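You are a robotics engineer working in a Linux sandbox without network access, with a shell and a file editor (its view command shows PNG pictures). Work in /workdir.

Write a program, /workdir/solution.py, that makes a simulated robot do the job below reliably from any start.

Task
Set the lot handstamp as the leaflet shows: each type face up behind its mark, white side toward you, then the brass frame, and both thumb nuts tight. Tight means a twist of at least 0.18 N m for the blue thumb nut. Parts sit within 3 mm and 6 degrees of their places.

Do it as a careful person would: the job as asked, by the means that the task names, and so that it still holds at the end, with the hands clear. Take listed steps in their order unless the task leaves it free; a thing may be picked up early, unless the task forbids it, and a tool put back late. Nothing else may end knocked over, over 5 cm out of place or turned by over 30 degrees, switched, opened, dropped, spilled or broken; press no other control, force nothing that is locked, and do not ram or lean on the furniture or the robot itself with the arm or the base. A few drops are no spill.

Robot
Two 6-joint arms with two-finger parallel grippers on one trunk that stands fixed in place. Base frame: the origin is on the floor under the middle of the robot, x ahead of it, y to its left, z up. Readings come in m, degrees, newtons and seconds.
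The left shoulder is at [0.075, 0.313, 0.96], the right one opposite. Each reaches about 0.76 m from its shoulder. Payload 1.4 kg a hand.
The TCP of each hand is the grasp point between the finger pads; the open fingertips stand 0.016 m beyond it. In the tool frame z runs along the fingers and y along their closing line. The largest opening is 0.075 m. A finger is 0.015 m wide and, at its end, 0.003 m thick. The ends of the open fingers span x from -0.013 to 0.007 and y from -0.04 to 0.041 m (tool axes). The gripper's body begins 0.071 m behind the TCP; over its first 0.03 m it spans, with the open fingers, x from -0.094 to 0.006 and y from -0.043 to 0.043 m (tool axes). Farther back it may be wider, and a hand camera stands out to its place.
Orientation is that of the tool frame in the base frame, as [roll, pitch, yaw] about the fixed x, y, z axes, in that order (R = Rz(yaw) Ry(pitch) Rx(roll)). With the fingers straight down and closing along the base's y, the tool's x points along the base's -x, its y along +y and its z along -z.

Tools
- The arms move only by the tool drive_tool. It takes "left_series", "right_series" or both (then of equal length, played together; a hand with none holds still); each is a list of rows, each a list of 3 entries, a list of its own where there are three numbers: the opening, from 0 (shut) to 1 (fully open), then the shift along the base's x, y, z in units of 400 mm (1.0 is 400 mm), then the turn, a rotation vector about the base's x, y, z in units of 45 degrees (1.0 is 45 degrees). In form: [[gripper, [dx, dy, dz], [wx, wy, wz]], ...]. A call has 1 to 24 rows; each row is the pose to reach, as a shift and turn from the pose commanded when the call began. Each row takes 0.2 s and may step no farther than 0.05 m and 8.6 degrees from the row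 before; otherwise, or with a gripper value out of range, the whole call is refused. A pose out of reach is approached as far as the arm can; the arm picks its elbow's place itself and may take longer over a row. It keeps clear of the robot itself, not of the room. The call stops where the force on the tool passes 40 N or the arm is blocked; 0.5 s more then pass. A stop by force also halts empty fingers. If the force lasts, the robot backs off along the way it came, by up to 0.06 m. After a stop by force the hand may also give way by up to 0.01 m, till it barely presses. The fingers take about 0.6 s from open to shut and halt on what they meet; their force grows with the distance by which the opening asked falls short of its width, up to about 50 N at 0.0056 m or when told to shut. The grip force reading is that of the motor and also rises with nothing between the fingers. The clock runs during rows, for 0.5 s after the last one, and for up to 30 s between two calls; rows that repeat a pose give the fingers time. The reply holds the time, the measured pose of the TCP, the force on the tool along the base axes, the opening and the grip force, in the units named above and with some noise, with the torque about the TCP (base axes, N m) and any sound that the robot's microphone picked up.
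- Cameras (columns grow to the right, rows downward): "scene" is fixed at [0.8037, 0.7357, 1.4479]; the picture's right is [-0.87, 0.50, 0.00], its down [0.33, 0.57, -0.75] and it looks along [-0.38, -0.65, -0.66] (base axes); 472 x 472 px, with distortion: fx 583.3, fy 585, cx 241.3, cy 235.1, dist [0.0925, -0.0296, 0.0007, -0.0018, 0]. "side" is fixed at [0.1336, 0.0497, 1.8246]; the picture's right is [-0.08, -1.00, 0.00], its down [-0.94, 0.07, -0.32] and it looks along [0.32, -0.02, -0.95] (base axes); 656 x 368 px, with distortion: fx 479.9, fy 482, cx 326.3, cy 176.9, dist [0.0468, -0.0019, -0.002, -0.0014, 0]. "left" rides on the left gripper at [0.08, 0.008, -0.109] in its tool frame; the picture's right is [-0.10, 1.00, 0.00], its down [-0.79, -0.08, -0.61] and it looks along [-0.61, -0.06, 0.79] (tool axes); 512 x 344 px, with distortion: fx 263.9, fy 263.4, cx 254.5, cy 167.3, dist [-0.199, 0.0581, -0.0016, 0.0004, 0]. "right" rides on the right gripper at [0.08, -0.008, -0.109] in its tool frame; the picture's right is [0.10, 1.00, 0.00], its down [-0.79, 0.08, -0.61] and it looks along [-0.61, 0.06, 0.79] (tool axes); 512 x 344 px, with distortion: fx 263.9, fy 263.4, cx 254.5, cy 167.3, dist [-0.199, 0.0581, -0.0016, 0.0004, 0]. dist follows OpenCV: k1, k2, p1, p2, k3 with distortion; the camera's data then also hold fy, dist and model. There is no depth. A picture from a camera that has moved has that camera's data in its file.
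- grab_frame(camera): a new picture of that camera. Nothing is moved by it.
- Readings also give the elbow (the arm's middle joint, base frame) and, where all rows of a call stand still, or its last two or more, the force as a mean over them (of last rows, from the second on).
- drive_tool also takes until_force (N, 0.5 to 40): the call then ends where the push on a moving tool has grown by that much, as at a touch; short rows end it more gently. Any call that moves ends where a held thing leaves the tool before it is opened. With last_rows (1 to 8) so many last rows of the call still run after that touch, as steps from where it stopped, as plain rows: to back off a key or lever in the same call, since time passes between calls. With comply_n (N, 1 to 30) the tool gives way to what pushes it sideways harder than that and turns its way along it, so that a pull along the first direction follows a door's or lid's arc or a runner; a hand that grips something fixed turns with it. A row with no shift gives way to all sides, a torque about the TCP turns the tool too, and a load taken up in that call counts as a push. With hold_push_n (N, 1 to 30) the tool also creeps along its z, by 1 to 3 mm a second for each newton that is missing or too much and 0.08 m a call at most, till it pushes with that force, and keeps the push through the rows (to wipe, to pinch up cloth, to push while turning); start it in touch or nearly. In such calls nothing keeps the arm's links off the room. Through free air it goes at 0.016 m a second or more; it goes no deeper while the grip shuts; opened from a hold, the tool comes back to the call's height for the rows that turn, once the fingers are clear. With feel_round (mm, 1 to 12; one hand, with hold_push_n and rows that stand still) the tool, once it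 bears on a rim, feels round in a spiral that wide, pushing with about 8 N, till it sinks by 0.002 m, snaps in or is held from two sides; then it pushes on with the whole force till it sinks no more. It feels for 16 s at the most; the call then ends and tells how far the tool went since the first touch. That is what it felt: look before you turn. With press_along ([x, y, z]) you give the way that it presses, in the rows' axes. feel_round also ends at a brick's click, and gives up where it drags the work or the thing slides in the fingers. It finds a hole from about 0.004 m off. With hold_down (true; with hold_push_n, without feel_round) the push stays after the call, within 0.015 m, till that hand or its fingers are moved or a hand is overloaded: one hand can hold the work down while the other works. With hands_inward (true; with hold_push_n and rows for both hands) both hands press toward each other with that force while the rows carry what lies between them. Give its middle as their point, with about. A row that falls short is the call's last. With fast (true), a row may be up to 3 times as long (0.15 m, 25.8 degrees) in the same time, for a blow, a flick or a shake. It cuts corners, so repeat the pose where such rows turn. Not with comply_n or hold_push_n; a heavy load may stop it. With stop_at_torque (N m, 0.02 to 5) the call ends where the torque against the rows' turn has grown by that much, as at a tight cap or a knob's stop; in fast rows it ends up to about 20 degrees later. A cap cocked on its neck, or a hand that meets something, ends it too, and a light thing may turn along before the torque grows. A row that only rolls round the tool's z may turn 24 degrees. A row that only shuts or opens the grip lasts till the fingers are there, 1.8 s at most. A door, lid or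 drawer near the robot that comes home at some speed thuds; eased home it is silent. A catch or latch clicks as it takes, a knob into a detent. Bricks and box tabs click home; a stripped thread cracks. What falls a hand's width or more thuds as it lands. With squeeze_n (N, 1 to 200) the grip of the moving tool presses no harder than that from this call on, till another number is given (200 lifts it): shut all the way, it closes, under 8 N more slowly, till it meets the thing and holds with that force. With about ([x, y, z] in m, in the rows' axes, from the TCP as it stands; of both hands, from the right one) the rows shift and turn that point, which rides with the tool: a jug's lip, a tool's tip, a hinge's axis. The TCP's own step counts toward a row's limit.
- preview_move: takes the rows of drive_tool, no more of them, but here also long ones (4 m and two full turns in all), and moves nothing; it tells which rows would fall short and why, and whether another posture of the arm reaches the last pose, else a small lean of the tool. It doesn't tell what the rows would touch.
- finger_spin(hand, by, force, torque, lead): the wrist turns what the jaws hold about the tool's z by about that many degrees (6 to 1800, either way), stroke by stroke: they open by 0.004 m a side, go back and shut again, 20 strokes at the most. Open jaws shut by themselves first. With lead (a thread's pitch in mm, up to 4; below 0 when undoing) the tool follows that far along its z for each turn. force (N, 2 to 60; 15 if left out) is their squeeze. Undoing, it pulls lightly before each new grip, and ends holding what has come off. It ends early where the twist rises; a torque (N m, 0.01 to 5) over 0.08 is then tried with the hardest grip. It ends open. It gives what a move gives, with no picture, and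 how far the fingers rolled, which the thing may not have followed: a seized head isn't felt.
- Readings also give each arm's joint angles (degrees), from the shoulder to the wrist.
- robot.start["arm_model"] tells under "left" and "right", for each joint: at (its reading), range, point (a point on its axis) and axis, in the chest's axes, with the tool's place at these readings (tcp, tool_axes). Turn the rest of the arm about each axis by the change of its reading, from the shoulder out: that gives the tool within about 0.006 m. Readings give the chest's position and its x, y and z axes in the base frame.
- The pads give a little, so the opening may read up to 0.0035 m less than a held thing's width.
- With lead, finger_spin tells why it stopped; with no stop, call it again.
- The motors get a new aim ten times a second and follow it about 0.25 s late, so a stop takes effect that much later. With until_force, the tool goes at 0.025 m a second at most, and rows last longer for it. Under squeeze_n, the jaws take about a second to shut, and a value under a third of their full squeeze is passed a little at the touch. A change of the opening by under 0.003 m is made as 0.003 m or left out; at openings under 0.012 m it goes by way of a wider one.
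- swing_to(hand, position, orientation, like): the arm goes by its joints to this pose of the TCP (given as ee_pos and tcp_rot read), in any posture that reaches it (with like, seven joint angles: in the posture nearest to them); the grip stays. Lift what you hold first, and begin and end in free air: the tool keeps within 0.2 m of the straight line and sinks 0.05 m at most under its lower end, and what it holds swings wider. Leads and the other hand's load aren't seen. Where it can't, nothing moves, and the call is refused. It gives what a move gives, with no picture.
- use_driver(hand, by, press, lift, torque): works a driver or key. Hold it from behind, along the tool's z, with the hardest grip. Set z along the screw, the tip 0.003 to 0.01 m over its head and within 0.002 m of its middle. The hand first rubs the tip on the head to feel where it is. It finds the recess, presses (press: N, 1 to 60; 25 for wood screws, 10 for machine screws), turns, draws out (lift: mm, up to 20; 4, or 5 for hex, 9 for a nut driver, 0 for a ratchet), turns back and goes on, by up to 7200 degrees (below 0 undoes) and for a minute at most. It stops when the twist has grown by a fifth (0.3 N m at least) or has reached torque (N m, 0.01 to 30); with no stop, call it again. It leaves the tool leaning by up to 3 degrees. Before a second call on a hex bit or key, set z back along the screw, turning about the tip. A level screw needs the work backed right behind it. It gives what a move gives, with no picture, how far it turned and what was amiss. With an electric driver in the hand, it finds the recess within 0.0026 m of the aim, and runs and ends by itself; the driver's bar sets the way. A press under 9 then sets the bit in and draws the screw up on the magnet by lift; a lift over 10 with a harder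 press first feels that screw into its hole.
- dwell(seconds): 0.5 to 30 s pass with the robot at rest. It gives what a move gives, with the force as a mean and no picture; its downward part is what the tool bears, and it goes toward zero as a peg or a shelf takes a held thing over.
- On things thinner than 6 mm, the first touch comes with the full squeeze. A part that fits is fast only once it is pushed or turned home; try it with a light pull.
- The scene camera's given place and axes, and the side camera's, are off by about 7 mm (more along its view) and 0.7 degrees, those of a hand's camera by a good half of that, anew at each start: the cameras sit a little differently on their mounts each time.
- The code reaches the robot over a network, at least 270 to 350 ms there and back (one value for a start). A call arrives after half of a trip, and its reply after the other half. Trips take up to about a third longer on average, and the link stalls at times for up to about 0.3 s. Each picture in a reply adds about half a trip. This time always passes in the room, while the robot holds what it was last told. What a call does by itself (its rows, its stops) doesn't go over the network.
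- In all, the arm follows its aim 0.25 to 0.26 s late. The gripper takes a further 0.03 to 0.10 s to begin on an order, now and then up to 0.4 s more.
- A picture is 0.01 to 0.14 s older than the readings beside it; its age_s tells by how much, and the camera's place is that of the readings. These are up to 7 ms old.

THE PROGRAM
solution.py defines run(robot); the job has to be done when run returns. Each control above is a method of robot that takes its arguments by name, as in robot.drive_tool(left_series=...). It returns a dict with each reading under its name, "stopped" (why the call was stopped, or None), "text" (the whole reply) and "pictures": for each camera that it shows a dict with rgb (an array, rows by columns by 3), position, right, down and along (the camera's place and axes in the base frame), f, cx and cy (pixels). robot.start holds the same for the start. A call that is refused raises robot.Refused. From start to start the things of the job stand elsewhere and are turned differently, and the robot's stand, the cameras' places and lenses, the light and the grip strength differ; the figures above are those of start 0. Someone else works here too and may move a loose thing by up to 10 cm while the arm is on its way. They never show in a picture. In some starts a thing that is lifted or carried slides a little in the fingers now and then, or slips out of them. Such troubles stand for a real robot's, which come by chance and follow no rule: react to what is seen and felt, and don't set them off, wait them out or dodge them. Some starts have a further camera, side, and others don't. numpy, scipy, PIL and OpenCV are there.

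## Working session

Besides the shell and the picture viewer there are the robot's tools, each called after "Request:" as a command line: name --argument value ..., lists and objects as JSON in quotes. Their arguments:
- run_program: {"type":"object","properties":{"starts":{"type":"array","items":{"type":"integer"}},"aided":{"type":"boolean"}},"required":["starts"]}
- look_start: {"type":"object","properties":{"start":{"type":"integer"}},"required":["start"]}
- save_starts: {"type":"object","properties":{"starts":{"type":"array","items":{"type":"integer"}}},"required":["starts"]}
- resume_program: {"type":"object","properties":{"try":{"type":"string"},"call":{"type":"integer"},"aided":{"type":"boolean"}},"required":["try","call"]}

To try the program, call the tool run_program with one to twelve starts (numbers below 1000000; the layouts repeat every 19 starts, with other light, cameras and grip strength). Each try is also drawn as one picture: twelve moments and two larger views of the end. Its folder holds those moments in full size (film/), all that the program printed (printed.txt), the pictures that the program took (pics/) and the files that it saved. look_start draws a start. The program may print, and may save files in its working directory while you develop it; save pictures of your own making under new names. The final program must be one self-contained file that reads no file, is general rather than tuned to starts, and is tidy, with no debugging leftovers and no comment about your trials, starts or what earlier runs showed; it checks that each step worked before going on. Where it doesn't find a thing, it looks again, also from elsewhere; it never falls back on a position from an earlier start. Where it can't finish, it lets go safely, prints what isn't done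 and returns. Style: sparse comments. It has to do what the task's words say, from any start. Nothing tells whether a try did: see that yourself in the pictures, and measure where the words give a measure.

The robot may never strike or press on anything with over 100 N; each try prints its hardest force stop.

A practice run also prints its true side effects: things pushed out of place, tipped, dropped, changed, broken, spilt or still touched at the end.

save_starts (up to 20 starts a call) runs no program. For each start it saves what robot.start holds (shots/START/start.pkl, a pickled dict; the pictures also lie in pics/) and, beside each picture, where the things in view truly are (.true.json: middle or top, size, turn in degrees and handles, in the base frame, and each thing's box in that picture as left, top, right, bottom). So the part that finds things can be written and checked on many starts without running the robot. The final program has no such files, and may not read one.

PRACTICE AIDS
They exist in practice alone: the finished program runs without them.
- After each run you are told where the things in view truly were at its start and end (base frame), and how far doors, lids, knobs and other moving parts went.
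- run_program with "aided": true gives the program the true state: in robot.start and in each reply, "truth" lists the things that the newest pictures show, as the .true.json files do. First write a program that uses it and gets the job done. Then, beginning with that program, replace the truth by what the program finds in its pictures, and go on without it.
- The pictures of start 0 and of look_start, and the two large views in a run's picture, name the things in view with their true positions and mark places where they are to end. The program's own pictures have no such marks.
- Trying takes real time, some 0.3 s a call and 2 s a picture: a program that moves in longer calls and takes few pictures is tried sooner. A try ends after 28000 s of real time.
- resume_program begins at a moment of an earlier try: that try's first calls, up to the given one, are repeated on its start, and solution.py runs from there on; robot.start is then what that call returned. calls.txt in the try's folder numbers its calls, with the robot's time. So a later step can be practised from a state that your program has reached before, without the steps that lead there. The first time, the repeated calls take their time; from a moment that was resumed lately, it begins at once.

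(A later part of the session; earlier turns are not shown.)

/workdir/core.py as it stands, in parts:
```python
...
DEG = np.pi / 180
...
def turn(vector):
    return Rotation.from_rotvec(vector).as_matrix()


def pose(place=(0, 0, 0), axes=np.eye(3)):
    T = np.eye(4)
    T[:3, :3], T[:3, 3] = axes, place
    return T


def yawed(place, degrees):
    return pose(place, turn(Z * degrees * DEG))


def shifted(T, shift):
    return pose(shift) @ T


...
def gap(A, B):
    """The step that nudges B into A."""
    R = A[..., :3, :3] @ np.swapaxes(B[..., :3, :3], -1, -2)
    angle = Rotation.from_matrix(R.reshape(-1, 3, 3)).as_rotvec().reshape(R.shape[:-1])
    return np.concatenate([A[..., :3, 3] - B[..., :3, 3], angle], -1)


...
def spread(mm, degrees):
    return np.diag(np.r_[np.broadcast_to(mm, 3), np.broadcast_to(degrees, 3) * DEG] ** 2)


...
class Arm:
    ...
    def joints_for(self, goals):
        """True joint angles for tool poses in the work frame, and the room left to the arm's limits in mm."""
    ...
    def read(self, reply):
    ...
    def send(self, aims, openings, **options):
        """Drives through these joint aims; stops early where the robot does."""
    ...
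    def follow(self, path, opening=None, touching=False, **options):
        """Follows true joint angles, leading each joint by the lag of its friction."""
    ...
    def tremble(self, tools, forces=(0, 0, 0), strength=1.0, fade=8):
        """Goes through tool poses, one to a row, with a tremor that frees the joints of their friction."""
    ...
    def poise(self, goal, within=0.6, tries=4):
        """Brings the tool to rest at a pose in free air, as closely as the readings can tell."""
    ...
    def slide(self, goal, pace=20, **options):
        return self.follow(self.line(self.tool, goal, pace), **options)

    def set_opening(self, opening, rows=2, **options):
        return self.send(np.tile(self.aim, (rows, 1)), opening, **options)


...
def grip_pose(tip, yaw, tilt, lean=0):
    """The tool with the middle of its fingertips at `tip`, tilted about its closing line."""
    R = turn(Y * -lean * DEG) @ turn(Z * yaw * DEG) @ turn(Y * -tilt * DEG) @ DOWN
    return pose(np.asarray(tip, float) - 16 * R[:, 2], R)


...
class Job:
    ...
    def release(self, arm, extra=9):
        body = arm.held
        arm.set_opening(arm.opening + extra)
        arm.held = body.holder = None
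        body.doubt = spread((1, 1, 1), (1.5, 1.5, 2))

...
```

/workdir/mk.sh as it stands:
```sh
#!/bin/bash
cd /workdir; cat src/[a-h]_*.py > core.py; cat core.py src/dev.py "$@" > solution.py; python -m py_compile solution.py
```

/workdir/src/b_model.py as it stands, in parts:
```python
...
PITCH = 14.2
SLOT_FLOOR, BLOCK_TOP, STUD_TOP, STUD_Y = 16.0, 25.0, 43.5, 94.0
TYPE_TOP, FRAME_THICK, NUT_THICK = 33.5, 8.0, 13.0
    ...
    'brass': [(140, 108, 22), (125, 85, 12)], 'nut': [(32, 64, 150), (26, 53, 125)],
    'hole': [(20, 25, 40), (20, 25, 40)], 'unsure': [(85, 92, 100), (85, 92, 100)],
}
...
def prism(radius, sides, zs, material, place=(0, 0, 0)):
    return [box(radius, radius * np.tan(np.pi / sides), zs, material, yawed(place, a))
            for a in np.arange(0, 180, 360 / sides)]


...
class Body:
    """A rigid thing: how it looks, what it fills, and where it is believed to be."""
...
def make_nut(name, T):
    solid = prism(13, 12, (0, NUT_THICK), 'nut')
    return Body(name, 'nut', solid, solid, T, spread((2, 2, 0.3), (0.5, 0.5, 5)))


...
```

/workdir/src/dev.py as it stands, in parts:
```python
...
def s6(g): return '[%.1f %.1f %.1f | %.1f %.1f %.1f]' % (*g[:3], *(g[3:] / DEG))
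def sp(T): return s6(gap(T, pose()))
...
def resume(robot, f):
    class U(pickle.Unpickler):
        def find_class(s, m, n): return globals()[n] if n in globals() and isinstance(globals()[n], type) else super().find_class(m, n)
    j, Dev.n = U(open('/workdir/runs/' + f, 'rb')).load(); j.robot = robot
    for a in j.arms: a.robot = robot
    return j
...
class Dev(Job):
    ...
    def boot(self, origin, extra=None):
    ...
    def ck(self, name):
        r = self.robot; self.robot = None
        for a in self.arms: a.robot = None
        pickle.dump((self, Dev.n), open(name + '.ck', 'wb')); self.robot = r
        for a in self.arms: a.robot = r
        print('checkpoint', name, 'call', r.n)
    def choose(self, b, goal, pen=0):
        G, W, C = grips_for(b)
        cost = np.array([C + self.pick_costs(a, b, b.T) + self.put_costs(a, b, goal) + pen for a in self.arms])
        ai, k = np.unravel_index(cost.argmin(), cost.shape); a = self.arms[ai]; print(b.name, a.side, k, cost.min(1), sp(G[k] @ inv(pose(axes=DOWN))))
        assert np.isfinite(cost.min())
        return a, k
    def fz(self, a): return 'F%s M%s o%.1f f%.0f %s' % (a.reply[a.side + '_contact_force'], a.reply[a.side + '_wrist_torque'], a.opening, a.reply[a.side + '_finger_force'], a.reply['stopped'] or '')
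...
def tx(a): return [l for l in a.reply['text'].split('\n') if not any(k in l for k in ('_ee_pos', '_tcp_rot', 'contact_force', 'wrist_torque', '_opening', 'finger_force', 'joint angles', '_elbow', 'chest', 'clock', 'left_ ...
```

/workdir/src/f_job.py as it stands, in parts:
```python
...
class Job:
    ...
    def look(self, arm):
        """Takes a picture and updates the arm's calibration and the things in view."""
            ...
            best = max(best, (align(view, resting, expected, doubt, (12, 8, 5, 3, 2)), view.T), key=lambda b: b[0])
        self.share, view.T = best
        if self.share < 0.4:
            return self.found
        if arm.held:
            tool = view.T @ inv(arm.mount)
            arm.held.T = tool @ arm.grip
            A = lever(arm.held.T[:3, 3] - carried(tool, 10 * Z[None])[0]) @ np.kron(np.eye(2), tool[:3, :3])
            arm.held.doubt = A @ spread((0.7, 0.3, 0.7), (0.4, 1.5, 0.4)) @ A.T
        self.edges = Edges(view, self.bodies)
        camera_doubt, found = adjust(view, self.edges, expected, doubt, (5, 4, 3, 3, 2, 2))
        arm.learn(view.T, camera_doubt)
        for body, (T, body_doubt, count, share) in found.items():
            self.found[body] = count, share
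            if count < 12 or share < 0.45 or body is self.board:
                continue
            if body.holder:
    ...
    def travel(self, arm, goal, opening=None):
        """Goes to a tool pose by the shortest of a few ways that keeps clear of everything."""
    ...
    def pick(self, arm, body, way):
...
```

View /workdir/tmp/m1.png

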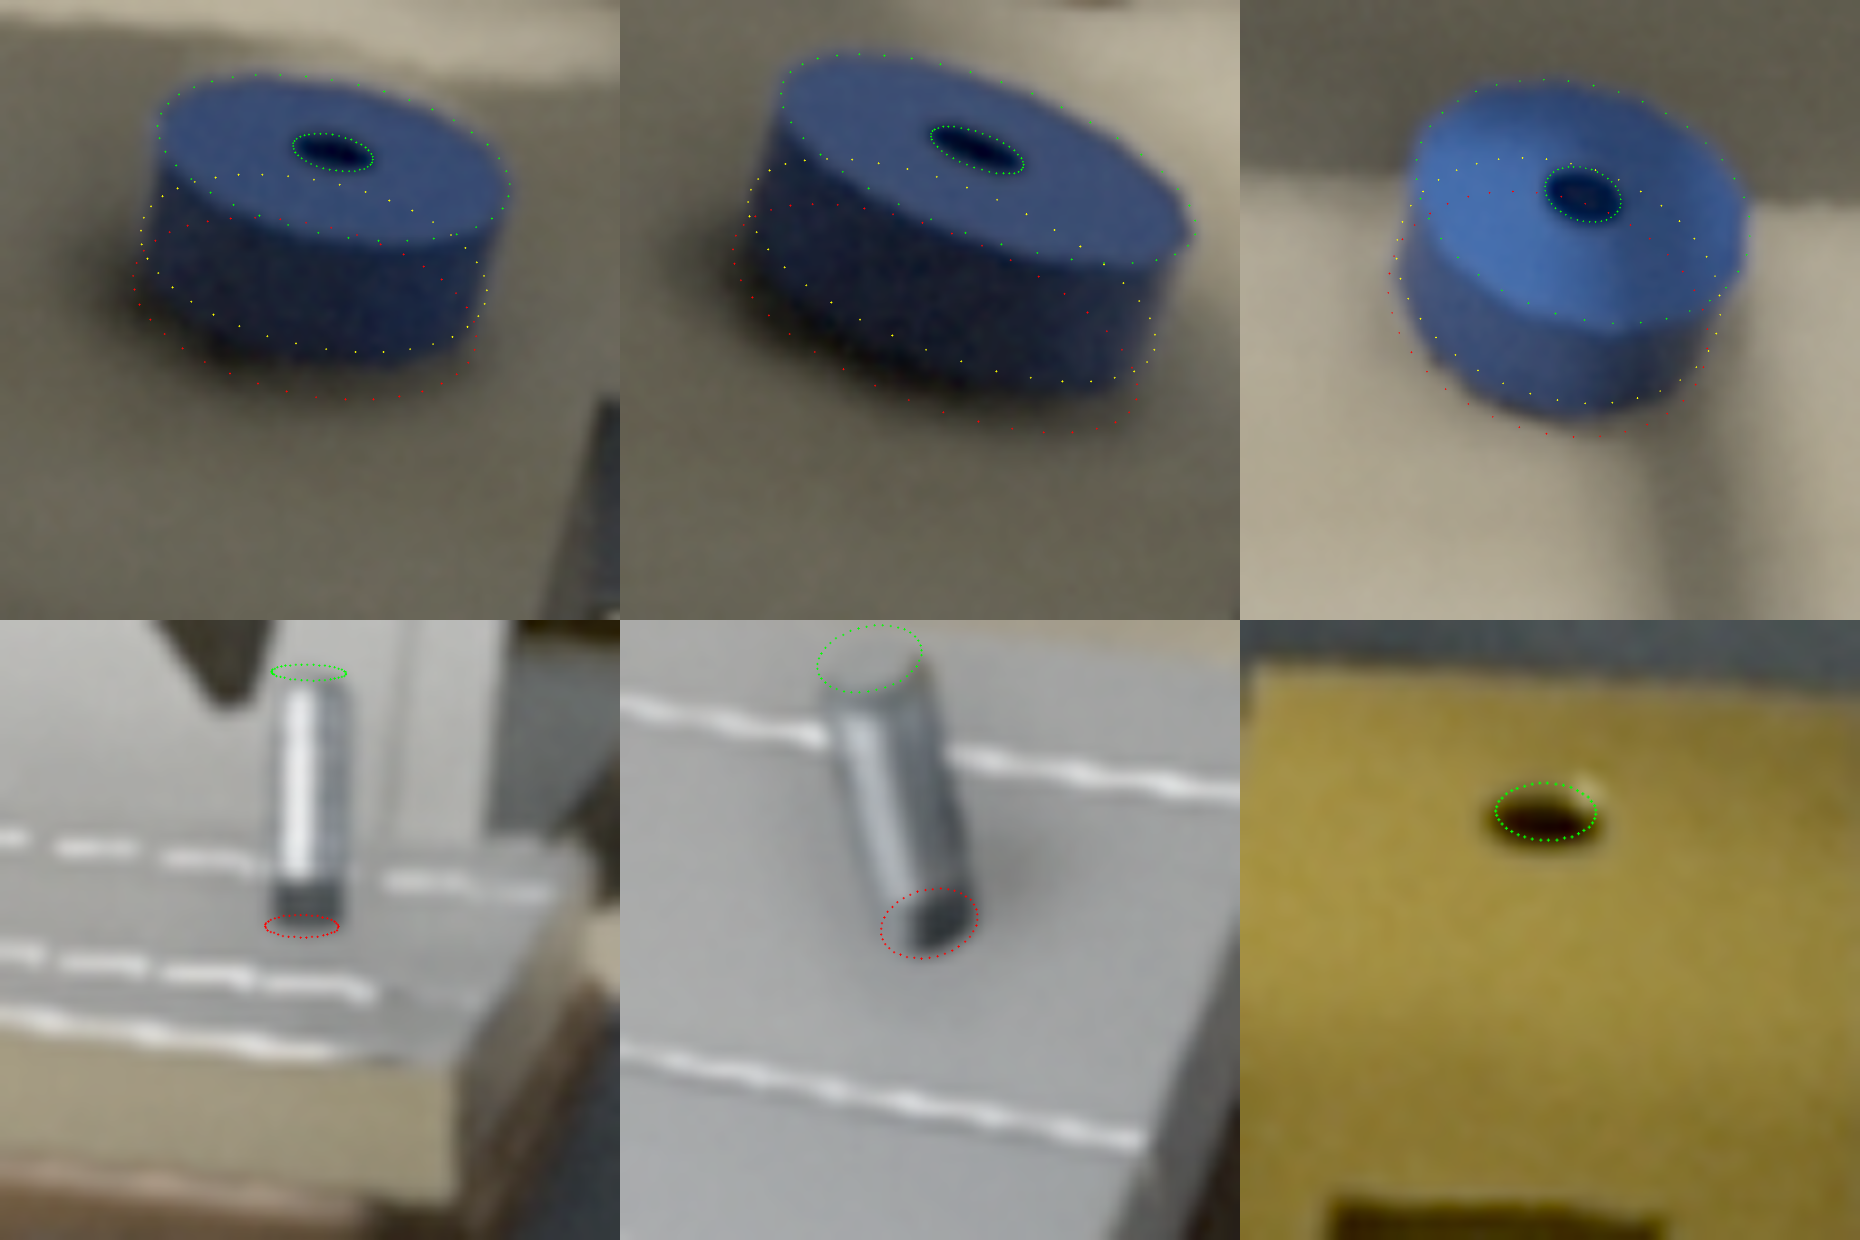

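```bash
cd /workdir && python - <<'E'
p='src/b_model.py'; s=open(p).read()
s=s.replace("16.0, 25.0, 43.5, 94.0","16.0, 25.0, 43.0, 94.0")
s=s.replace('''    solid = prism(13, 12, (0, NUT_THICK), 'nut')
    return Body(name, 'nut', solid, solid, T,''','''    solid = prism(13, 12, (3, NUT_THICK), 'nut') + prism(6, 8, (0, 3), 'unsure')
    return Body(name, 'nut', solid + prism(2.7, 8, (12, NUT_THICK + 0.02), 'hole'), solid, T,''')
s=s.replace("'hole': [(20, 25, 40), (20, 25, 40)]","'hole': [(12, 24, 60), (12, 24, 60)]")
open(p,'w').write(s)
p='src/f_job.py'; s=open(p).read()
s=s.replace("spread((0.7, 0.3, 0.7), (0.4, 1.5, 0.4))","spread((0.4, 0.3, 0.25), (0.4, 0.7, 0.4))")
open(p,'w').write(s)
E
cat > src/x3.py <<'E'
def main(robot):
    j = Dev(robot); j.quiet = True; j.boot((428, 0, 722), {'nut 0': yawed((20, -176, 0), 29)}); j.quiet = False
    b = j.nuts[0]; goal = j.block.T @ pose((0, -STUD_Y, STUD_TOP)); a, k = j.choose(b, goal)
    j.pick(a, b, k); print(j.fz(a), a.sag / DEG)
    j.travel(a, shifted(goal, Z * 25) @ inv(a.grip)); j.look(a)
    at = lambda x, y, z: shifted(goal, (x, y, z)) @ inv(a.grip)
    for k in range(2):
        print('poise', s6(a.poise(at(0, 0, 8)))); j.look(a); print('hover', s6(gap(b.T, goal)))
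    j.ck('nut'); j.quiet = True
    for n in range(12):
        a.tremble([at(0, 0, z) for z in np.linspace(5, -2, 6)], strength=0.8, fade=5); h = s6(gap(b.T, goal))
        a.tremble([at(0, 0, -2)] * 4, np.linspace(0, -2, 4)[:, None] * Z, strength=0.8, fade=5); print(h, '->', s6(gap(b.T, goal)), j.fz(a))
        if gap(b.T, goal)[2] < -2: j.look(a); print('    seen', s6(gap(b.T, goal))); j.ck('on%d' % n)
        a.tremble([at(0, 0, z) for z in np.linspace(-3, 7, 5)], fade=4)
E
./mk.sh src/x3.py
```

```text
(no output)
```

Request:
run_program --starts '[10]'

```text
start 10: the program ran to its end; ended at 181 s after 87 calls; force stops 0; side effects: ls nut0 is still touched; picture: runs/021_start10/film.png
truly, at the start (base frame, m): figure nine type middle [0.383, 0.305, 0.74], turned -90.0 degrees; figure two type middle [0.383, 0.217, 0.74], turned -90.0 degrees; letter l type middle [0.383, 0.173, 0.74], turned -90.0 degrees; figure three type middle [0.445, 0.261, 0.74], turned -90.0 degrees; figure seven type middle [0.445, 0.217, 0.74], turned -90.0 degrees; figure four type middle [0.445, 0.173, 0.74], turned -90.0 degrees; letter t type middle [0.383, -0.261, 0.74], turned -90.0 degrees; letter o type middle [0.383, -0.305, 0.74], turned -90.0 degrees; brass clamp frame middle [0.543, -0.213, 0.738], turned -90.0 degrees; blue thumb nut middle [0.448, -0.176, 0.728], turned 29.0 degrees; blue thumb nut middle [0.453, -0.265, 0.728], turned -90.0 degrees; letter f type middle [0.383, -0.173, 0.74], turned -90.0 degrees; stamp leaflet middle [0.56, 0.118, 0.867], turned -90.0 degrees; letter e type middle [0.383, 0.261, 0.74], turned -90.0 degrees; figure one type middle [0.383, -0.217, 0.74], turned -90.0 degrees; figure five type middle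 [0.445, 0.305, 0.74], turned -90.0 degrees
truly, at the end (base frame, m): figure nine type middle [0.383, 0.305, 0.74], turned -90.0 degrees; figure two type middle [0.383, 0.217, 0.74], turned -90.0 degrees; letter l type middle [0.383, 0.173, 0.74], turned -90.0 degrees; figure three type middle [0.445, 0.261, 0.74], turned -90.0 degrees; figure seven type middle [0.445, 0.217, 0.74], turned -90.0 degrees; figure four type middle [0.445, 0.173, 0.74], turned -90.0 degrees; letter t type middle [0.383, -0.261, 0.74], turned -90.0 degrees; letter o type middle [0.383, -0.305, 0.74], turned -90.0 degrees; brass clamp frame middle [0.543, -0.213, 0.738], turned -90.0 degrees; blue thumb nut middle [0.428, -0.094, 0.771], turned 2.0 degrees; blue thumb nut middle [0.453, -0.265, 0.728], turned -90.0 degrees; letter f type middle [0.383, -0.173, 0.74], turned -90.0 degrees; handstamp block middle [0.428, 0.0, 0.745], turned -90.0 degrees; stamp board middle [0.494, 0.0, 0.722], turned -90.0 degrees; figure one type middle [0.383, -0.217, 0.74], turned -90.0 degrees; stamp leaflet middle [0.56, 0.118, 0.867], turned -90.0 degrees
truly, parts that move: packing carton right flap turns from -90 (shut) to 60 (open) degrees: 5 at the start, 5 to 5 on the way, 5 at the end; packing carton front flap turns from -90 (shut) to 60 (open) degrees: 6 at the start, 6 to 6 on the way, 6 at the end; packing carton left flap turns from -90 (shut) to 60 (open) degrees: 7 at the start, 7 to 7 on the way, 7 at the end
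:91/24 held [1.0 -92.7 51.3 | -0.1 -0.3 0.3]
hover [1.1 1.1 8.3 | -0.1 -0.3 0.2]
poise [-0.1 0.5 0.4 | 0.1 -0.1 0.0]
  k014 r t66 0.77 [0.1 0.2 0.4 | -0.0 -0.2 0.0] block:83/329 0:100/26 held [0.1 -94.1 51.0 | -0.2 -0.1 0.1]
hover [0.3 -0.2 8.0 | -0.2 -0.1 0.0]
checkpoint nut call 39
[1.5 0.5 0.2 | 0.1 -0.5 -0.0] -> [-0.5 0.4 -3.3 | 0.2 0.0 -0.0] F[-0.1, -0.5, -1.4] M[-0.05, 0.01, -0.01] o26.2 f21 
    seen [-0.2 -0.2 -3.8 | 0.1 -0.1 -0.1]
checkpoint on0 call 42
[0.1 -0.1 -3.2 | 0.2 0.1 -0.2] -> [-0.6 -0.3 -4.0 | 0.3 -0.1 -0.2] F[0.2, -0.1, 0.9] M[-0.02, 0.01, -0.02] o26.2 f21 
    seen [-0.4 -0.4 -3.8 | 0.2 -0.2 -0.2]
checkpoint on1 call 46
[0.0 -0.2 -2.3 | 0.1 -0.1 -0.2] -> [-0.4 0.1 -3.6 | -0.0 0.0 -0.2] F[-0.9, -0.4, 1.8] M[0.01, -0.09, 0.01] o26.2 f21 
    seen [-0.4 -0.4 -3.7 | -0.1 0.0 -0.2]
checkpoint on2 call 50
[-0.4 -0.4 -3.4 | -0.0 -0.1 -0.2] -> [-0.7 -0.4 -4.0 | -0.1 0.0 -0.2] F[-1.1, -1.4, 0.4] M[0.03, -0.04, 0.0] o26.2 f21 
    seen [-0.5 -0.5 -3.7 | -0.2 -0.0 -0.3]
checkpoint on3 call 54
[-0.4 -0.4 -2.9 | -0.1 -0.2 0.0] -> [-0.5 -0.7 -3.8 | -0.1 0.1 -0.1] F[-0.1, -0.6, 0.5] M[0.02, -0.08, -0.04] o26.2 f21 
    seen [-0.5 -0.6 -3.7 | -0.3 0.0 -0.0]
checkpoint on4 call 58
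[0.3 -0.8 -3.2 | -0.0 -0.0 -0.2] -> [-0.4 -0.6 -3.8 | -0.1 0.2 -0.0] F[-1.4, -1.4, -0.3] M[0.07, -0.06, 0.04] o26.2 f21 
    seen [-0.3 -0.5 -3.7 | -0.1 0.1 -0.1]
checkpoint on5 call 62
[-0.4 0.4 -3.1 | 0.2 -0.1 -0.0] -> [-1.2 -0.7 -3.6 | -0.0 0.3 -0.1] F[-0.2, -0.8, -1.2] M[0.04, -0.09, -0.03] o26.2 f22 
    seen [-0.5 -0.5 -3.7 | 0.0 0.2 -0.1]
checkpoint on6 call 66
[-0.3 0.2 -3.4 | 0.2 -0.1 -0.0] -> [-0.8 -0.1 -3.8 | 0.1 0.1 0.0] F[-0.5, -0.2, -0.8] M[0.04, 0.05, 0.02] o26.2 f22 
    seen [-0.6 -0.5 -3.8 | 0.1 0.1 -0.0]
checkpoint on7 call 70
[-0.3 -0.2 -3.3 | 0.1 -0.0 -0.0] -> [-0.8 -0.1 -3.8 | 0.0 0.1 0.0] F[0.5, -0.3, -1.0] M[0.02, -0.01, 0.03] o26.2 f21 
    seen [-0.5 -0.5 -3.7 | 0.0 0.0 -0.2]
checkpoint on8 call 74
[-0.1 -0.4 -3.4 | -0.1 -0.0 -0.1] -> [-0.4 -0.7 -3.7 | -0.1 -0.0 -0.0] F[-0.8, -0.1, -0.4] M[0.01, 0.05, 0.03] o26.2 f21 
    seen [-0.5 -0.6 -3.8 | -0.0 -0.0 -0.1]
checkpoint on9 call 78
[0.3 -0.9 -2.5 | 0.1 -0.0 -0.1] -> [-0.6 -0.5 -3.9 | -0.1 0.1 -0.0] F[-1.3, 0.5, -0.4] M[0.05, -0.07, -0.01] o26.2 f21 
    seen [-0.5 -0.5 -3.7 | -0.1 0.0 0.0]
checkpoint on10 call 82
[-0.0 -0.3 -3.3 | -0.2 -0.0 0.0] -> [-0.1 -0.7 -3.8 | -0.1 0.1 -0.2] F[-0.1, -0.7, -0.3] M[0.01, -0.1, -0.01] o26.2 f22 
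    seen [-0.4 -0.6 -3.7 | -0.3 -0.0 -0.1]
checkpoint on11 call 86
```

```bash
cd /workdir && head -20 runs/021_start10/printed.txt
```

```text
mount 0.7 [2.5 -2.5 -2.8 | 0.2 -0.1 0.2]
mount 0.62 [1.6 -1.3 4.9 | 0.2 -0.1 0.2]
marks 84
nut 0 right 31 [4.2 0. ] [0.0 0.0 19.5 | 0.0 0.0 90.0]
  k008 r t38 0.66 [0.9 3.3 1.1 | 0.5 -0.2 0.2] block:89/48 0:91/54 
  k009 r t40 0.79 [0.5 1.2 0.7 | 0.1 -0.0 0.1] block:92/41 F:69/39 1:80/69 0:100/48 
  k010 r t45 0.71 [0.8 -0.0 -0.2 | 0.1 0.0 -0.1] block:75/13 F:63/28 1:80/76 0:100/19 held [20.2 -177.9 0.2 | -0.3 0.3 28.0]
  k011 r t48 0.68 [0.1 1.0 -0.5 | 0.0 -0.0 0.2] block:88/29 0:89/28 held [19.5 -178.1 44.0 | -0.3 0.5 28.0]
F[-0.1, -0.3, -1.3] M[0.03, -0.01, -0.01] o26.2 f22  [ 0.  -0.1 -0.1 -0.  -0.2  0. ]
  k012 r t50 0.75 [1.3 -1.6 -0.3 | -0.1 -0.2 -0.0] block:74/334 0:100/27 held [0.9 -96.4 66.8 | -0.4 0.2 -0.0]
poise [-1.1 -1.0 -1.2 | -0.2 0.2 -0.1]
  k013 r t63 0.76 [-0.2 0.1 -0.9 | -0.2 -0.1 0.1] block:79/334 0:91/24 held [1.0 -92.7 51.3 | -0.1 -0.3 0.3]
hover [1.1 1.1 8.3 | -0.1 -0.3 0.2]
poise [-0.1 0.5 0.4 | 0.1 -0.1 0.0]
  k014 r t66 0.77 [0.1 0.2 0.4 | -0.0 -0.2 0.0] block:83/329 0:100/26 held [0.1 -94.1 51.0 | -0.2 -0.1 0.1]
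hover [0.3 -0.2 8.0 | -0.2 -0.1 0.0]
checkpoint nut call 39
[1.5 0.5 0.2 | 0.1 -0.5 -0.0] -> [-0.5 0.4 -3.3 | 0.2 0.0 -0.0] F[-0.1, -0.5, -1.4] M[-0.05, 0.01, -0.01] o26.2 f21 
    seen [-0.2 -0.2 -3.8 | 0.1 -0.1 -0.1]
checkpoint on0 call 42
```

```bash
cd /workdir && cat > src/x5.py <<'E'
def main(robot):
    j = resume(robot, '021_start10/on0.ck'); a = j.arms[1]; b = j.nuts[0]; goal = j.block.T @ pose((0, -STUD_Y, STUD_TOP)); j.quiet = True
    a.held = b.holder = None
    for k in range(6):
        t = a.reply['clock']
        a.read(robot.finger_spin(hand='right', by=720, force=15, lead=1, torque=0.25)); print(tx(a), 'took', a.reply['clock'] - t); print('spun', sp(inv(goal) @ a.tool @ a.grip), j.fz(a))
        b.doubt = spread((0.3, 0.3, 3), (0.2, 0.2, 10)); j.look(a); print('   nut', s6(gap(b.T, goal)), j.found.get(b), 'block', sp(j.block.T))
        if a.reply['stopped']: break
E
./mk.sh src/x5.py
```

```text
(no output)
```

Request:
resume_program --try "021_start10" --call 42

```text
start 10: the program ran to its end; ended at 261 s after 8 calls; force stops 0; side effects: none; picture: runs/022_start10/film.png
truly, at the start (base frame, m): figure nine type middle [0.383, 0.305, 0.74], turned -90.0 degrees; figure two type middle [0.383, 0.217, 0.74], turned -90.0 degrees; letter l type middle [0.383, 0.173, 0.74], turned -90.0 degrees; figure three type middle [0.445, 0.261, 0.74], turned -90.0 degrees; figure seven type middle [0.445, 0.217, 0.74], turned -90.0 degrees; figure four type middle [0.445, 0.173, 0.74], turned -90.0 degrees; letter t type middle [0.383, -0.261, 0.74], turned -90.0 degrees; letter o type middle [0.383, -0.305, 0.74], turned -90.0 degrees; brass clamp frame middle [0.543, -0.213, 0.738], turned -90.0 degrees; blue thumb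 nut middle [0.448, -0.176, 0.728], turned 29.0 degrees; blue thumb nut middle [0.453, -0.265, 0.728], turned -90.0 degrees; letter f type middle [0.383, -0.173, 0.74], turned -90.0 degrees; stamp leaflet middle [0.56, 0.118, 0.867], turned -90.0 degrees; letter e type middle [0.383, 0.261, 0.74], turned -90.0 degrees; figure one type middle [0.383, -0.217, 0.74], turned -90.0 degrees; figure five type middle [0.445, 0.305, 0.74], turned -90.0 degrees
truly, at the end (base frame, m): figure nine type middle [0.383, 0.305, 0.74], turned -90.0 degrees; figure two type middle [0.383, 0.217, 0.74], turned -90.0 degrees; letter l type middle [0.383, 0.173, 0.74], turned -90.0 degrees; figure three type middle [0.445, 0.261, 0.74], turned -90.0 degrees; figure seven type middle [0.445, 0.217, 0.74], turned -90.0 degrees; figure four type middle [0.445, 0.173, 0.74], turned -90.0 degrees; letter t type middle [0.383, -0.261, 0.74], turned -90.0 degrees; letter o type middle [0.383, -0.305, 0.74], turned -90.0 degrees; brass clamp frame middle [0.543, -0.213, 0.738], turned -90.0 degrees; blue thumb nut middle [0.428, -0.094, 0.762], turned 1.0 degrees; blue thumb nut middle [0.453, -0.265, 0.728], turned -90.0 degrees; letter f type middle [0.383, -0.173, 0.74], turned -90.0 degrees; handstamp block middle [0.428, 0.0, 0.744], turned -90.0 degrees; stamp board middle [0.494, 0.0, 0.722], turned -90.0 degrees; figure one type middle [0.383, -0.217, 0.74], turned -90.0 degrees; paper strip middle [0.665, -0.117, 0.711], its own corners [[0.645, -0.112, 0.71], [0.682, -0.127, 0.71], [0.685, -0.122, 0.71], [0.648, -0.107, 0.71]], 100% lying open
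truly, parts that move: packing carton right flap turns from -90 (shut) to 60 (open) degrees: 5 at the start, 5 to 5 on the way, 5 at the end; packing carton front flap turns from -90 (shut) to 60 (open) degrees: 6 at the start, 6 to 6 on the way, 6 at the end; packing carton left flap turns from -90 (shut) to 60 (open) degrees: 7 at the start, 7 to 7 on the way, 7 at the end
['right_mean force: [-1.17, -1.03, -0.13]', 'fingers rolled: 720.0', 'strokes: 6'] took 53.10000000000001
spun [-0.1 4.2 -12.8 | 0.7 0.1 3.2] F[-1.1, -0.9, -1.1] M[0.01, -0.01, 0.01] o41.1 f0 
   nut [-0.6 0.4 -5.9 | 0.1 -0.1 -3.4] (np.int64(77), np.float64(0.8691707756741265)) block [-0.1 0.0 -0.0 | 0.0 -0.0 0.1]
['right_mean force: [-0.83, -1.1, -0.41]', 'fingers rolled: 720.0', 'strokes: 6'] took 58.3
spun [0.5 6.4 -16.0 | 0.3 0.2 6.5] F[-1.0, -1.7, 0.6] M[0.0, -0.02, 0.02] o40.5 f0 
   nut [-0.8 0.5 -7.9 | 0.1 -0.1 -4.1] (np.int64(65), np.float64(0.724315786157647)) block [-0.1 0.1 -0.0 | 0.0 -0.0 0.1]
['right_mean force: [-1.48, -1.2, -0.2]', 'fingers rolled: 720.0', 'strokes: 6'] took 56.5
spun [2.8 7.1 -14.2 | 0.3 0.1 9.0] F[-0.9, -1.8, 0.7] M[-0.03, 0.0, 0.02] o38.4 f0 
   nut [-0.8 0.4 -9.7 | 0.1 -0.1 -9.6] (np.int64(58), np.float64(0.7992857920295872)) block [-0.1 0.1 -0.0 | 0.0 -0.0 0.1]
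['right_mean force: [0.34, 0.07, -0.24]', 'fingers rolled: 65.0', 'strokes: 3', 'stopped: the twist at the wrist rose to the torque asked for'] took 19.0
spun [-0.1 -1.5 -19.7 | -0.2 2.1 -73.8] F[0.1, -0.6, -0.4] M[0.0, 0.0, -0.02] o38.1 f0 the twist at the wrist rose to the torque asked for
   nut [-0.7 -0.0 -8.9 | 0.1 -0.1 -15.4] (np.int64(73), np.float64(0.8202346864261781)) block [-0.1 0.1 -0.0 | 0.0 -0.0 -0.0]
```

```bash
cd /workdir && cat > src/x5.py <<'E'
def main(robot):
    j = resume(robot, '021_start10/on0.ck'); a = j.arms[1]; b = j.nuts[0]; goal = j.block.T @ pose((0, -STUD_Y, STUD_TOP)); j.quiet = True
    j.release(a, 16)
    tilt = 25
    at = lambda yaw: grip_pose(b.T[:3, 3] + turn(Z * yaw * DEG) @ (4 * np.tan(tilt * DEG), 0, 3.5 + 0.06 * tilt), yaw, tilt)
    def sweep(y0, y1): return a.joints_for(np.array([at(y) for y in np.linspace(y0, y1, int(abs(y1 - y0) / 7) + 2)]))
    print(sweep(80, -10)[1])
    a.slide(shifted(a.tool, Z * 20)); j.travel(a, shifted(at(80), Z * 20)); a.slide(at(80))
    for k in range(34):
        if k % 4 == 0:
            b.doubt = spread((0.3, 0.3, 1), (0.2, 0.2, 10)); j.look(a); print('   nut', s6(gap(b.T, goal)), j.found.get(b))
        e0 = s6(gap(a.tool, at(80)))
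        a.set_opening(0, squeeze_n=8)
        a.follow(sweep(80, -10)[0], touching=True)
        print(k, e0, s6(gap(a.tool, at(-10))), j.fz(a), ((a.aim - a.reading - a.sag) / DEG)[3:])
        tight = a.reply['right_wrist_torque'][2] > 0.13
        a.set_opening(42)
        a.follow(sweep(-10, 80)[0]); b.T = shifted(b.T, -0.25 * Z)
        if tight and k > 20: break
    j.look(a); print('   nut', s6(gap(b.T, goal)), j.found.get(b))
    a.follow(sweep(80, 50)[0]); a.poise(at(50))
    j.ck('snug')
    a.set_opening(0, squeeze_n=200)
    for y in np.arange(50, 20, -1.5):
        a.send(np.tile(a.joints_for(at(y))[0] - a.offsets - a.slack + a.sag, (3, 1)), 0)
        print(y, s6(gap(a.tool, at(y))), j.fz(a), tx(a))
E
./mk.sh src/x5.py
```

```text
(no output)
```

Request:
resume_program --try "021_start10" --call 42

```text
start 10: the program ran to its end; ended at 398 s after 133 calls; force stops 0; side effects: ls nut0 is still touched; picture: runs/023_start10/film.png
truly, at the start (base frame, m): figure nine type middle [0.383, 0.305, 0.74], turned -90.0 degrees; figure two type middle [0.383, 0.217, 0.74], turned -90.0 degrees; letter l type middle [0.383, 0.173, 0.74], turned -90.0 degrees; figure three type middle [0.445, 0.261, 0.74], turned -90.0 degrees; figure seven type middle [0.445, 0.217, 0.74], turned -90.0 degrees; figure four type middle [0.445, 0.173, 0.74], turned -90.0 degrees; letter t type middle [0.383, -0.261, 0.74], turned -90.0 degrees; letter o type middle [0.383, -0.305, 0.74], turned -90.0 degrees; brass clamp frame middle [0.543, -0.213, 0.738], turned -90.0 degrees; blue thumb nut middle [0.448, -0.176, 0.728], turned 29.0 degrees; blue thumb nut middle [0.453, -0.265, 0.728], turned -90.0 degrees; letter f type middle [0.383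, -0.173, 0.74], turned -90.0 degrees; stamp leaflet middle [0.56, 0.118, 0.867], turned -90.0 degrees; letter e type middle [0.383, 0.261, 0.74], turned -90.0 degrees; figure one type middle [0.383, -0.217, 0.74], turned -90.0 degrees; figure five type middle [0.445, 0.305, 0.74], turned -90.0 degrees
truly, at the end (base frame, m): figure nine type middle [0.383, 0.305, 0.74], turned -90.0 degrees; figure two type middle [0.383, 0.217, 0.74], turned -90.0 degrees; letter l type middle [0.383, 0.173, 0.74], turned -90.0 degrees; figure three type middle [0.445, 0.261, 0.74], turned -90.0 degrees; figure seven type middle [0.445, 0.217, 0.74], turned -90.0 degrees; figure four type middle [0.445, 0.173, 0.74], turned -90.0 degrees; letter t type middle [0.383, -0.261, 0.74], turned -90.0 degrees; letter o type middle [0.383, -0.305, 0.74], turned -90.0 degrees; brass clamp frame middle [0.543, -0.213, 0.738], turned -90.0 degrees; blue thumb nut middle [0.428, -0.095, 0.762], turned 1.0 degrees; blue thumb nut middle [0.453, -0.265, 0.728], turned -90.0 degrees; letter f type middle [0.383, -0.173, 0.74], turned -90.0 degrees; handstamp block middle [0.428, -0.001, 0.744], turned -90.0 degrees; stamp board middle [0.494, 0.0, 0.722], turned -90.0 degrees; figure one type middle [0.383, -0.217, 0.74], turned -90.0 degrees; packing carton front flap middle [0.47, 0.465, 0.87], turned to 6.0 degrees (shut -90.0, open 60.0)
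truly, parts that move: packing carton front flap turns from -90 (shut) to 60 (open) degrees: 6 at the start, 6 to 6 on the way, 6 at the end
.01, -0.03, -0.02] o25.5 f54  ['right_mean force: [-0.42, -0.11, 0.08]']
48.5 [0.2 0.7 -0.2 | 0.0 0.1 1.2] F[-0.7, 0.0, 0.6] M[-0.03, -0.09, 0.05] o25.5 f54  ['right_mean force: [-0.24, 0.25, 0.38]']
47.0 [0.5 0.5 -0.1 | -0.1 0.1 1.7] F[0.2, -1.2, 2.6] M[-0.07, -0.1, 0.15] o25.5 f54  ['right_mean force: [0.05, 0.2, 2.11]']
45.5 [0.5 0.7 -0.1 | -0.2 0.2 1.6] F[1.2, -0.3, 0.6] M[-0.07, -0.11, 0.14] o25.5 f54  ['right_mean force: [0.36, 0.41, 1.29]']
44.0 [0.4 0.5 -0.1 | -0.2 -0.1 1.6] F[0.5, -0.1, 1.6] M[-0.12, -0.08, 0.15] o25.2 f54  ['right_mean force: [0.66, 0.64, 1.65]']
42.5 [0.2 0.4 -0.2 | -0.2 0.2 1.6] F[1.2, 0.6, 0.6] M[-0.06, -0.1, 0.15] o25.2 f55  ['right_mean force: [0.29, 0.22, 0.22]']
41.0 [0.5 0.4 -0.2 | 0.0 0.1 1.3] F[0.7, 0.7, -0.6] M[-0.05, -0.05, 0.02] o25.2 f55  ['right_mean force: [-0.01, -0.52, 1.59]']
39.5 [0.4 0.4 -0.3 | 0.1 0.2 1.1] F[0.3, 0.6, 0.8] M[-0.13, -0.04, 0.05] o24.8 f54  ['right_mean force: [0.32, 0.29, 0.65]']
38.0 [0.3 0.0 -0.3 | 0.1 0.4 0.8] F[0.4, 1.5, 2.1] M[-0.08, -0.1, -0.02] o24.5 f54  ['right_mean force: [-0.15, 0.17, 1.82]']
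36.5 [0.4 -0.2 -0.3 | 0.2 0.3 1.0] F[0.4, 1.5, 3.1] M[-0.14, -0.09, 0.01] o24.5 f54  ['right_mean force: [-0.25, 0.37, 2.07]']
35.0 [0.2 -0.2 -0.3 | 0.2 0.2 1.5] F[0.7, -0.1, 0.3] M[-0.05, -0.09, 0.14] o24.1 f54  ['right_mean force: [0.17, 0.14, 0.91]']
33.5 [0.3 -0.3 -0.2 | 0.0 0.2 1.8] F[-0.3, -0.5, 1.1] M[-0.04, -0.1, 0.18] o24.1 f54  ['right_mean force: [-0.22, 0.04, 1.22]']
32.0 [0.2 -0.2 -0.3 | -0.1 0.1 1.9] F[-0.4, -0.4, 1.1] M[-0.09, -0.1, 0.15] o24.1 f54  ['right_mean force: [-0.23, 0.16, 1.86]']
30.5 [-0.0 0.2 -0.1 | -0.3 0.1 2.0] F[-0.4, 0.3, 0.6] M[-0.02, -0.09, 0.17] o24.1 f54  ['right_mean force: [-0.19, -0.01, 0.76]']
29.0 [0.3 -0.4 -0.1 | -0.3 0.1 2.1] F[0.2, -0.2, 0.0] M[-0.09, -0.06, 0.24] o24.1 f55  ['right_mean force: [0.19, -0.06, 0.28]']
27.5 [0.2 -0.3 -0.1 | -0.2 0.1 2.1] F[0.7, -0.4, 0.2] M[-0.06, -0.08, 0.25] o24.1 f54  ['right_mean force: [0.17, 0.21, 0.55]']
26.0 [0.4 -0.6 -0.1 | -0.2 0.1 2.1] F[-0.4, 0.6, -0.3] M[-0.08, -0.15, 0.25] o24.1 f54  ['right_mean force: [-0.07, 0.47, 0.23]']
24.5 [0.3 -0.5 -0.2 | -0.2 0.1 2.1] F[-0.1, 0.1, -0.3] M[-0.14, -0.09, 0.22] o24.1 f54  ['right_mean force: [0.06, 0.27, 0.23]']
23.0 [0.2 -0.5 -0.1 | -0.3 0.0 2.0] F[-0.6, 0.5, 0.3] M[-0.09, -0.09, 0.29] o24.1 f54  ['right_mean force: [0.05, -0.03, 0.27]']
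21.5 [0.2 -0.7 -0.1 | -0.3 -0.0 2.3] F[-0.1, 0.9, -0.3] M[-0.1, -0.07, 0.29] o24.1 f54  ['right_mean force: [0.38, 0.21, -0.34]']
```

```bash
cd /workdir && head -44 runs/023_start10/printed.txt | cut -c1-190
```

```text
[153.  159.4 165.  169.7 173.5 176.4 178.2 179.  178.8 177.5 175.3 172.  167.8 162.7]
   nut [-0.4 0.3 -3.7 | 0.1 -0.1 -0.7] (np.int64(85), np.float64(0.6537118217273009))
0 [-1.7 -1.3 -0.4 | 0.1 0.4 -0.0] [-0.7 0.2 -1.5 | -0.0 0.1 0.2] F[-1.4, -0.6, -1.7] M[0.03, 0.04, 0.07] o25.8 f7  [0.7 0.4 0.5]
1 [0.8 -0.4 1.0 | -0.2 0.0 -0.4] [1.8 -0.1 1.1 | 0.0 -0.1 0.1] F[-1.3, -1.6, 1.0] M[-0.01, 0.01, 0.1] o25.8 f6  [0.3 0.4 0.6]
2 [0.5 -1.3 0.8 | -0.3 0.0 -0.3] [0.8 0.2 1.2 | -0.0 -0.0 0.1] F[-1.8, -1.7, -1.3] M[0.1, 0.01, 0.05] o24.8 f5  [0.2 0.3 0.5]
3 [0.2 -0.3 -0.2 | -0.1 -0.0 -0.4] [1.4 0.1 0.1 | 0.0 -0.2 0.1] F[-0.9, -1.4, 0.2] M[0.02, 0.05, 0.0] o24.8 f11  [0.6 0.4 0.6]
   nut [-0.5 0.4 -4.8 | 0.1 -0.1 -1.7] (np.int64(73), np.float64(0.8338502481443348))
4 [-0.5 0.5 0.3 | -0.2 0.2 -0.4] [1.3 0.4 0.9 | 0.1 -0.1 0.3] F[-1.2, -0.9, 0.6] M[-0.03, -0.07, 0.08] o24.8 f11  [0.5 0.4 0.7]
5 [0.2 -0.6 0.4 | -0.1 -0.1 -0.0] [-0.0 0.5 0.1 | -0.1 0.5 0.2] F[-0.8, -0.6, 0.4] M[0.07, 0.01, 0.02] o24.8 f6  [-0.4  0.6  0.5]
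6 [1.1 -1.1 -0.1 | -0.3 -0.2 -0.2] [0.6 0.3 0.2 | 0.0 0.1 0.3] F[-1.5, -2.2, 0.3] M[0.06, -0.03, 0.04] o24.8 f6  [0.4 0.5 0.7]
7 [0.2 -0.6 0.2 | -0.2 -0.1 0.1] [1.1 0.4 1.0 | -0.3 -0.1 0.3] F[-1.7, -1.0, -0.2] M[0.07, -0.04, 0.05] o24.8 f5  [0.1 0.2 0.7]
   nut [-0.3 0.4 -5.9 | 0.1 -0.1 -1.5] (np.int64(77), np.float64(0.9249302049116362))
8 [0.6 -0.1 0.5 | -0.2 -0.0 -0.1] [0.2 0.1 0.3 | -0.1 -0.0 0.6] F[-1.6, -0.7, -0.1] M[0.02, 0.0, 0.02] o24.8 f6  [0.5 0.4 0.9]
9 [0.3 0.1 1.5 | 0.0 -0.1 -0.1] [-0.3 0.2 1.0 | -0.0 0.1 0.6] F[-0.7, -2.2, 1.8] M[0.02, -0.01, 0.05] o24.8 f5  [0.4 0.5 0.9]
10 [0.2 -0.4 0.4 | 0.0 -0.1 -0.4] [0.5 -0.3 0.8 | 0.1 0.0 0.4] F[-0.9, -1.0, -0.8] M[-0.03, 0.02, 0.02] o24.8 f6  [0.5 0.7 0.8]
11 [1.0 -0.3 0.3 | -0.1 0.1 -0.2] [0.9 -0.1 0.2 | -0.1 -0.2 0.4] F[-0.4, -1.1, 0.0] M[-0.03, -0.01, 0.05] o24.8 f6  [0.8 0.3 0.8]
   nut [-0.1 0.4 -6.9 | 0.1 -0.1 -3.0] (np.int64(77), np.float64(0.679160887175841))
12 [-0.4 -0.4 0.5 | -0.2 -0.1 -0.1] [1.0 0.4 0.7 | -0.0 -0.3 0.2] F[-1.2, -0.8, 0.6] M[0.02, -0.04, 0.02] o24.8 f5  [0.7 0.2 0.5]
13 [-0.1 -1.2 -0.2 | -0.1 0.1 -0.1] [-0.3 0.6 0.2 | 0.0 0.2 0.6] F[-1.6, -1.3, 0.2] M[0.04, -0.01, 0.06] o24.8 f5  [0.3 0.7 0.9]
14 [0.4 -0.9 0.3 | -0.1 0.2 -0.0] [-0.4 0.5 0.4 | -0.1 0.0 0.4] F[-1.8, -0.5, 1.1] M[0.03, 0.0, -0.03] o24.8 f5  [0.4 0.4 0.6]
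15 [0.9 -0.8 0.7 | -0.1 -0.0 -0.1] [0.3 0.8 0.4 | -0.0 -0.1 0.2] F[-1.1, -1.6, -0.2] M[0.03, -0.05, 0.05] o24.8 f5  [0.4 0.3 0.5]
   nut [-0.1 0.4 -7.9 | 0.1 -0.1 -1.7] (np.int64(76), np.float64(0.9611268031313163))
16 [-0.1 -0.6 0.9 | -0.2 -0.1 -0.0] [0.7 0.2 1.2 | 0.2 -0.0 0.6] F[-2.1, -2.0, 1.0] M[0.05, -0.04, 0.05] o24.8 f10  [0.6 0.7 1. ]
17 [0.0 -1.3 0.0 | -0.1 -0.2 0.1] [0.2 0.1 0.3 | -0.1 0.1 0.5] F[-0.6, -1.4, 0.2] M[0.02, -0.06, 0.05] o24.8 f6  [0.4 0.5 0.9]
18 [0.0 -0.9 0.3 | -0.1 -0.1 -0.2] [0.2 0.4 0.4 | 0.1 -0.1 0.3] F[-0.1, -0.8, 0.5] M[-0.02, -0.06, 0.03] o24.8 f10  [0.7 0.4 0.6]
19 [1.0 -0.5 -0.5 | -0.3 -0.1 -0.3] [0.3 0.6 -0.3 | 0.1 -0.0 0.3] F[-1.8, -0.4, 1.2] M[-0.04, 0.05, 0.07] o24.8 f10  [0.7 0.5 0.6]
   nut [0.1 0.3 -8.9 | 0.2 -0.1 -1.6] (np.int64(76), np.float64(0.7996235635171975))
20 [0.3 -0.5 0.5 | 0.0 -0.0 -0.0] [1.1 0.4 0.8 | 0.2 -0.2 0.3] F[0.3, 0.2, 1.0] M[-0.02, 0.07, 0.06] o24.8 f10  [0.7 0.5 0.7]
21 [0.8 -0.4 0.2 | -0.1 -0.1 -0.3] [-0.1 0.6 0.4 | 0.0 -0.0 0.5] F[-1.9, -1.3, 0.9] M[0.1, -0.08, 0.09] o24.8 f6  [0.6 0.5 0.8]
22 [-0.0 -0.4 0.3 | 0.0 -0.0 0.1] [0.5 0.2 0.4 | 0.1 -0.1 0.3] F[-1.6, -2.0, -0.7] M[0.04, -0.05, 0.03] o24.8 f7  [0.6 0.5 0.7]
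23 [-0.2 -1.1 0.1 | 0.0 -0.0 -0.0] [0.1 0.6 -0.2 | -0.2 0.4 1.0] F[-2.0, -1.3, -0.5] M[0.09, -0.05, 0.21] o24.8 f11  [0.1 0.7 1.3]
   nut [-0.1 0.3 -10.0 | 0.2 -0.1 -1.6] (np.int64(75), np.float64(0.8505537143435644))
checkpoint snug call 112
50.0 [0.2 0.3 -0.3 | 0.0 0.1 0.0] F[-1.2, -0.3, 0.2] M[0.01, -0.03, -0.02] o25.5 f54  ['right_mean force: [-0.42, -0.11, 0.08]']
48.5 [0.2 0.7 -0.2 | 0.0 0.1 1.2] F[-0.7, 0.0, 0.6] M[-0.03, -0.09, 0.05] o25.5 f54  ['right_mean force: [-0.24, 0.25, 0.38]']
47.0 [0.5 0.5 -0.1 | -0.1 0.1 1.7] F[0.2, -1.2, 2.6] M[-0.07, -0.1, 0.15] o25.5 f54  ['right_mean force: [0.05, 0.2, 2.11]']
45.5 [0.5 0.7 -0.1 | -0.2 0.2 1.6] F[1.2, -0.3, 0.6] M[-0.07, -0.11, 0.14] o25.5 f54  ['right_mean force: [0.36, 0.41, 1.29]']
44.0 [0.4 0.5 -0.1 | -0.2 -0.1 1.6] F[0.5, -0.1, 1.6] M[-0.12, -0.08, 0.15] o25.2 f54  ['right_mean force: [0.66, 0.64, 1.65]']
42.5 [0.2 0.4 -0.2 | -0.2 0.2 1.6] F[1.2, 0.6, 0.6] M[-0.06, -0.1, 0.15] o25.2 f55  ['right_mean force: [0.29, 0.22, 0.22]']
41.0 [0.5 0.4 -0.2 | 0.0 0.1 1.3] F[0.7, 0.7, -0.6] M[-0.05, -0.05, 0.02] o25.2 f55  ['right_mean force: [-0.01, -0.52, 1.59]']
39.5 [0.4 0.4 -0.3 | 0.1 0.2 1.1] F[0.3, 0.6, 0.8] M[-0.13, -0.04, 0.05] o24.8 f54  ['right_mean force: [0.32, 0.29, 0.65]']
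38.0 [0.3 0.0 -0.3 | 0.1 0.4 0.8] F[0.4, 1.5, 2.1] M[-0.08, -0.1, -0.02] o24.5 f54  ['right_mean force: [-0.15, 0.17, 1.82]']
36.5 [0.4 -0.2 -0.3 | 0.2 0.3 1.0] F[0.4, 1.5, 3.1] M[-0.14, -0.09, 0.01] o24.5 f54  ['right_mean force: [-0.25, 0.37, 2.07]']
35.0 [0.2 -0.2 -0.3 | 0.2 0.2 1.5] F[0.7, -0.1, 0.3] M[-0.05, -0.09, 0.14] o24.1 f54  ['right_mean force: [0.17, 0.14, 0.91]']
```

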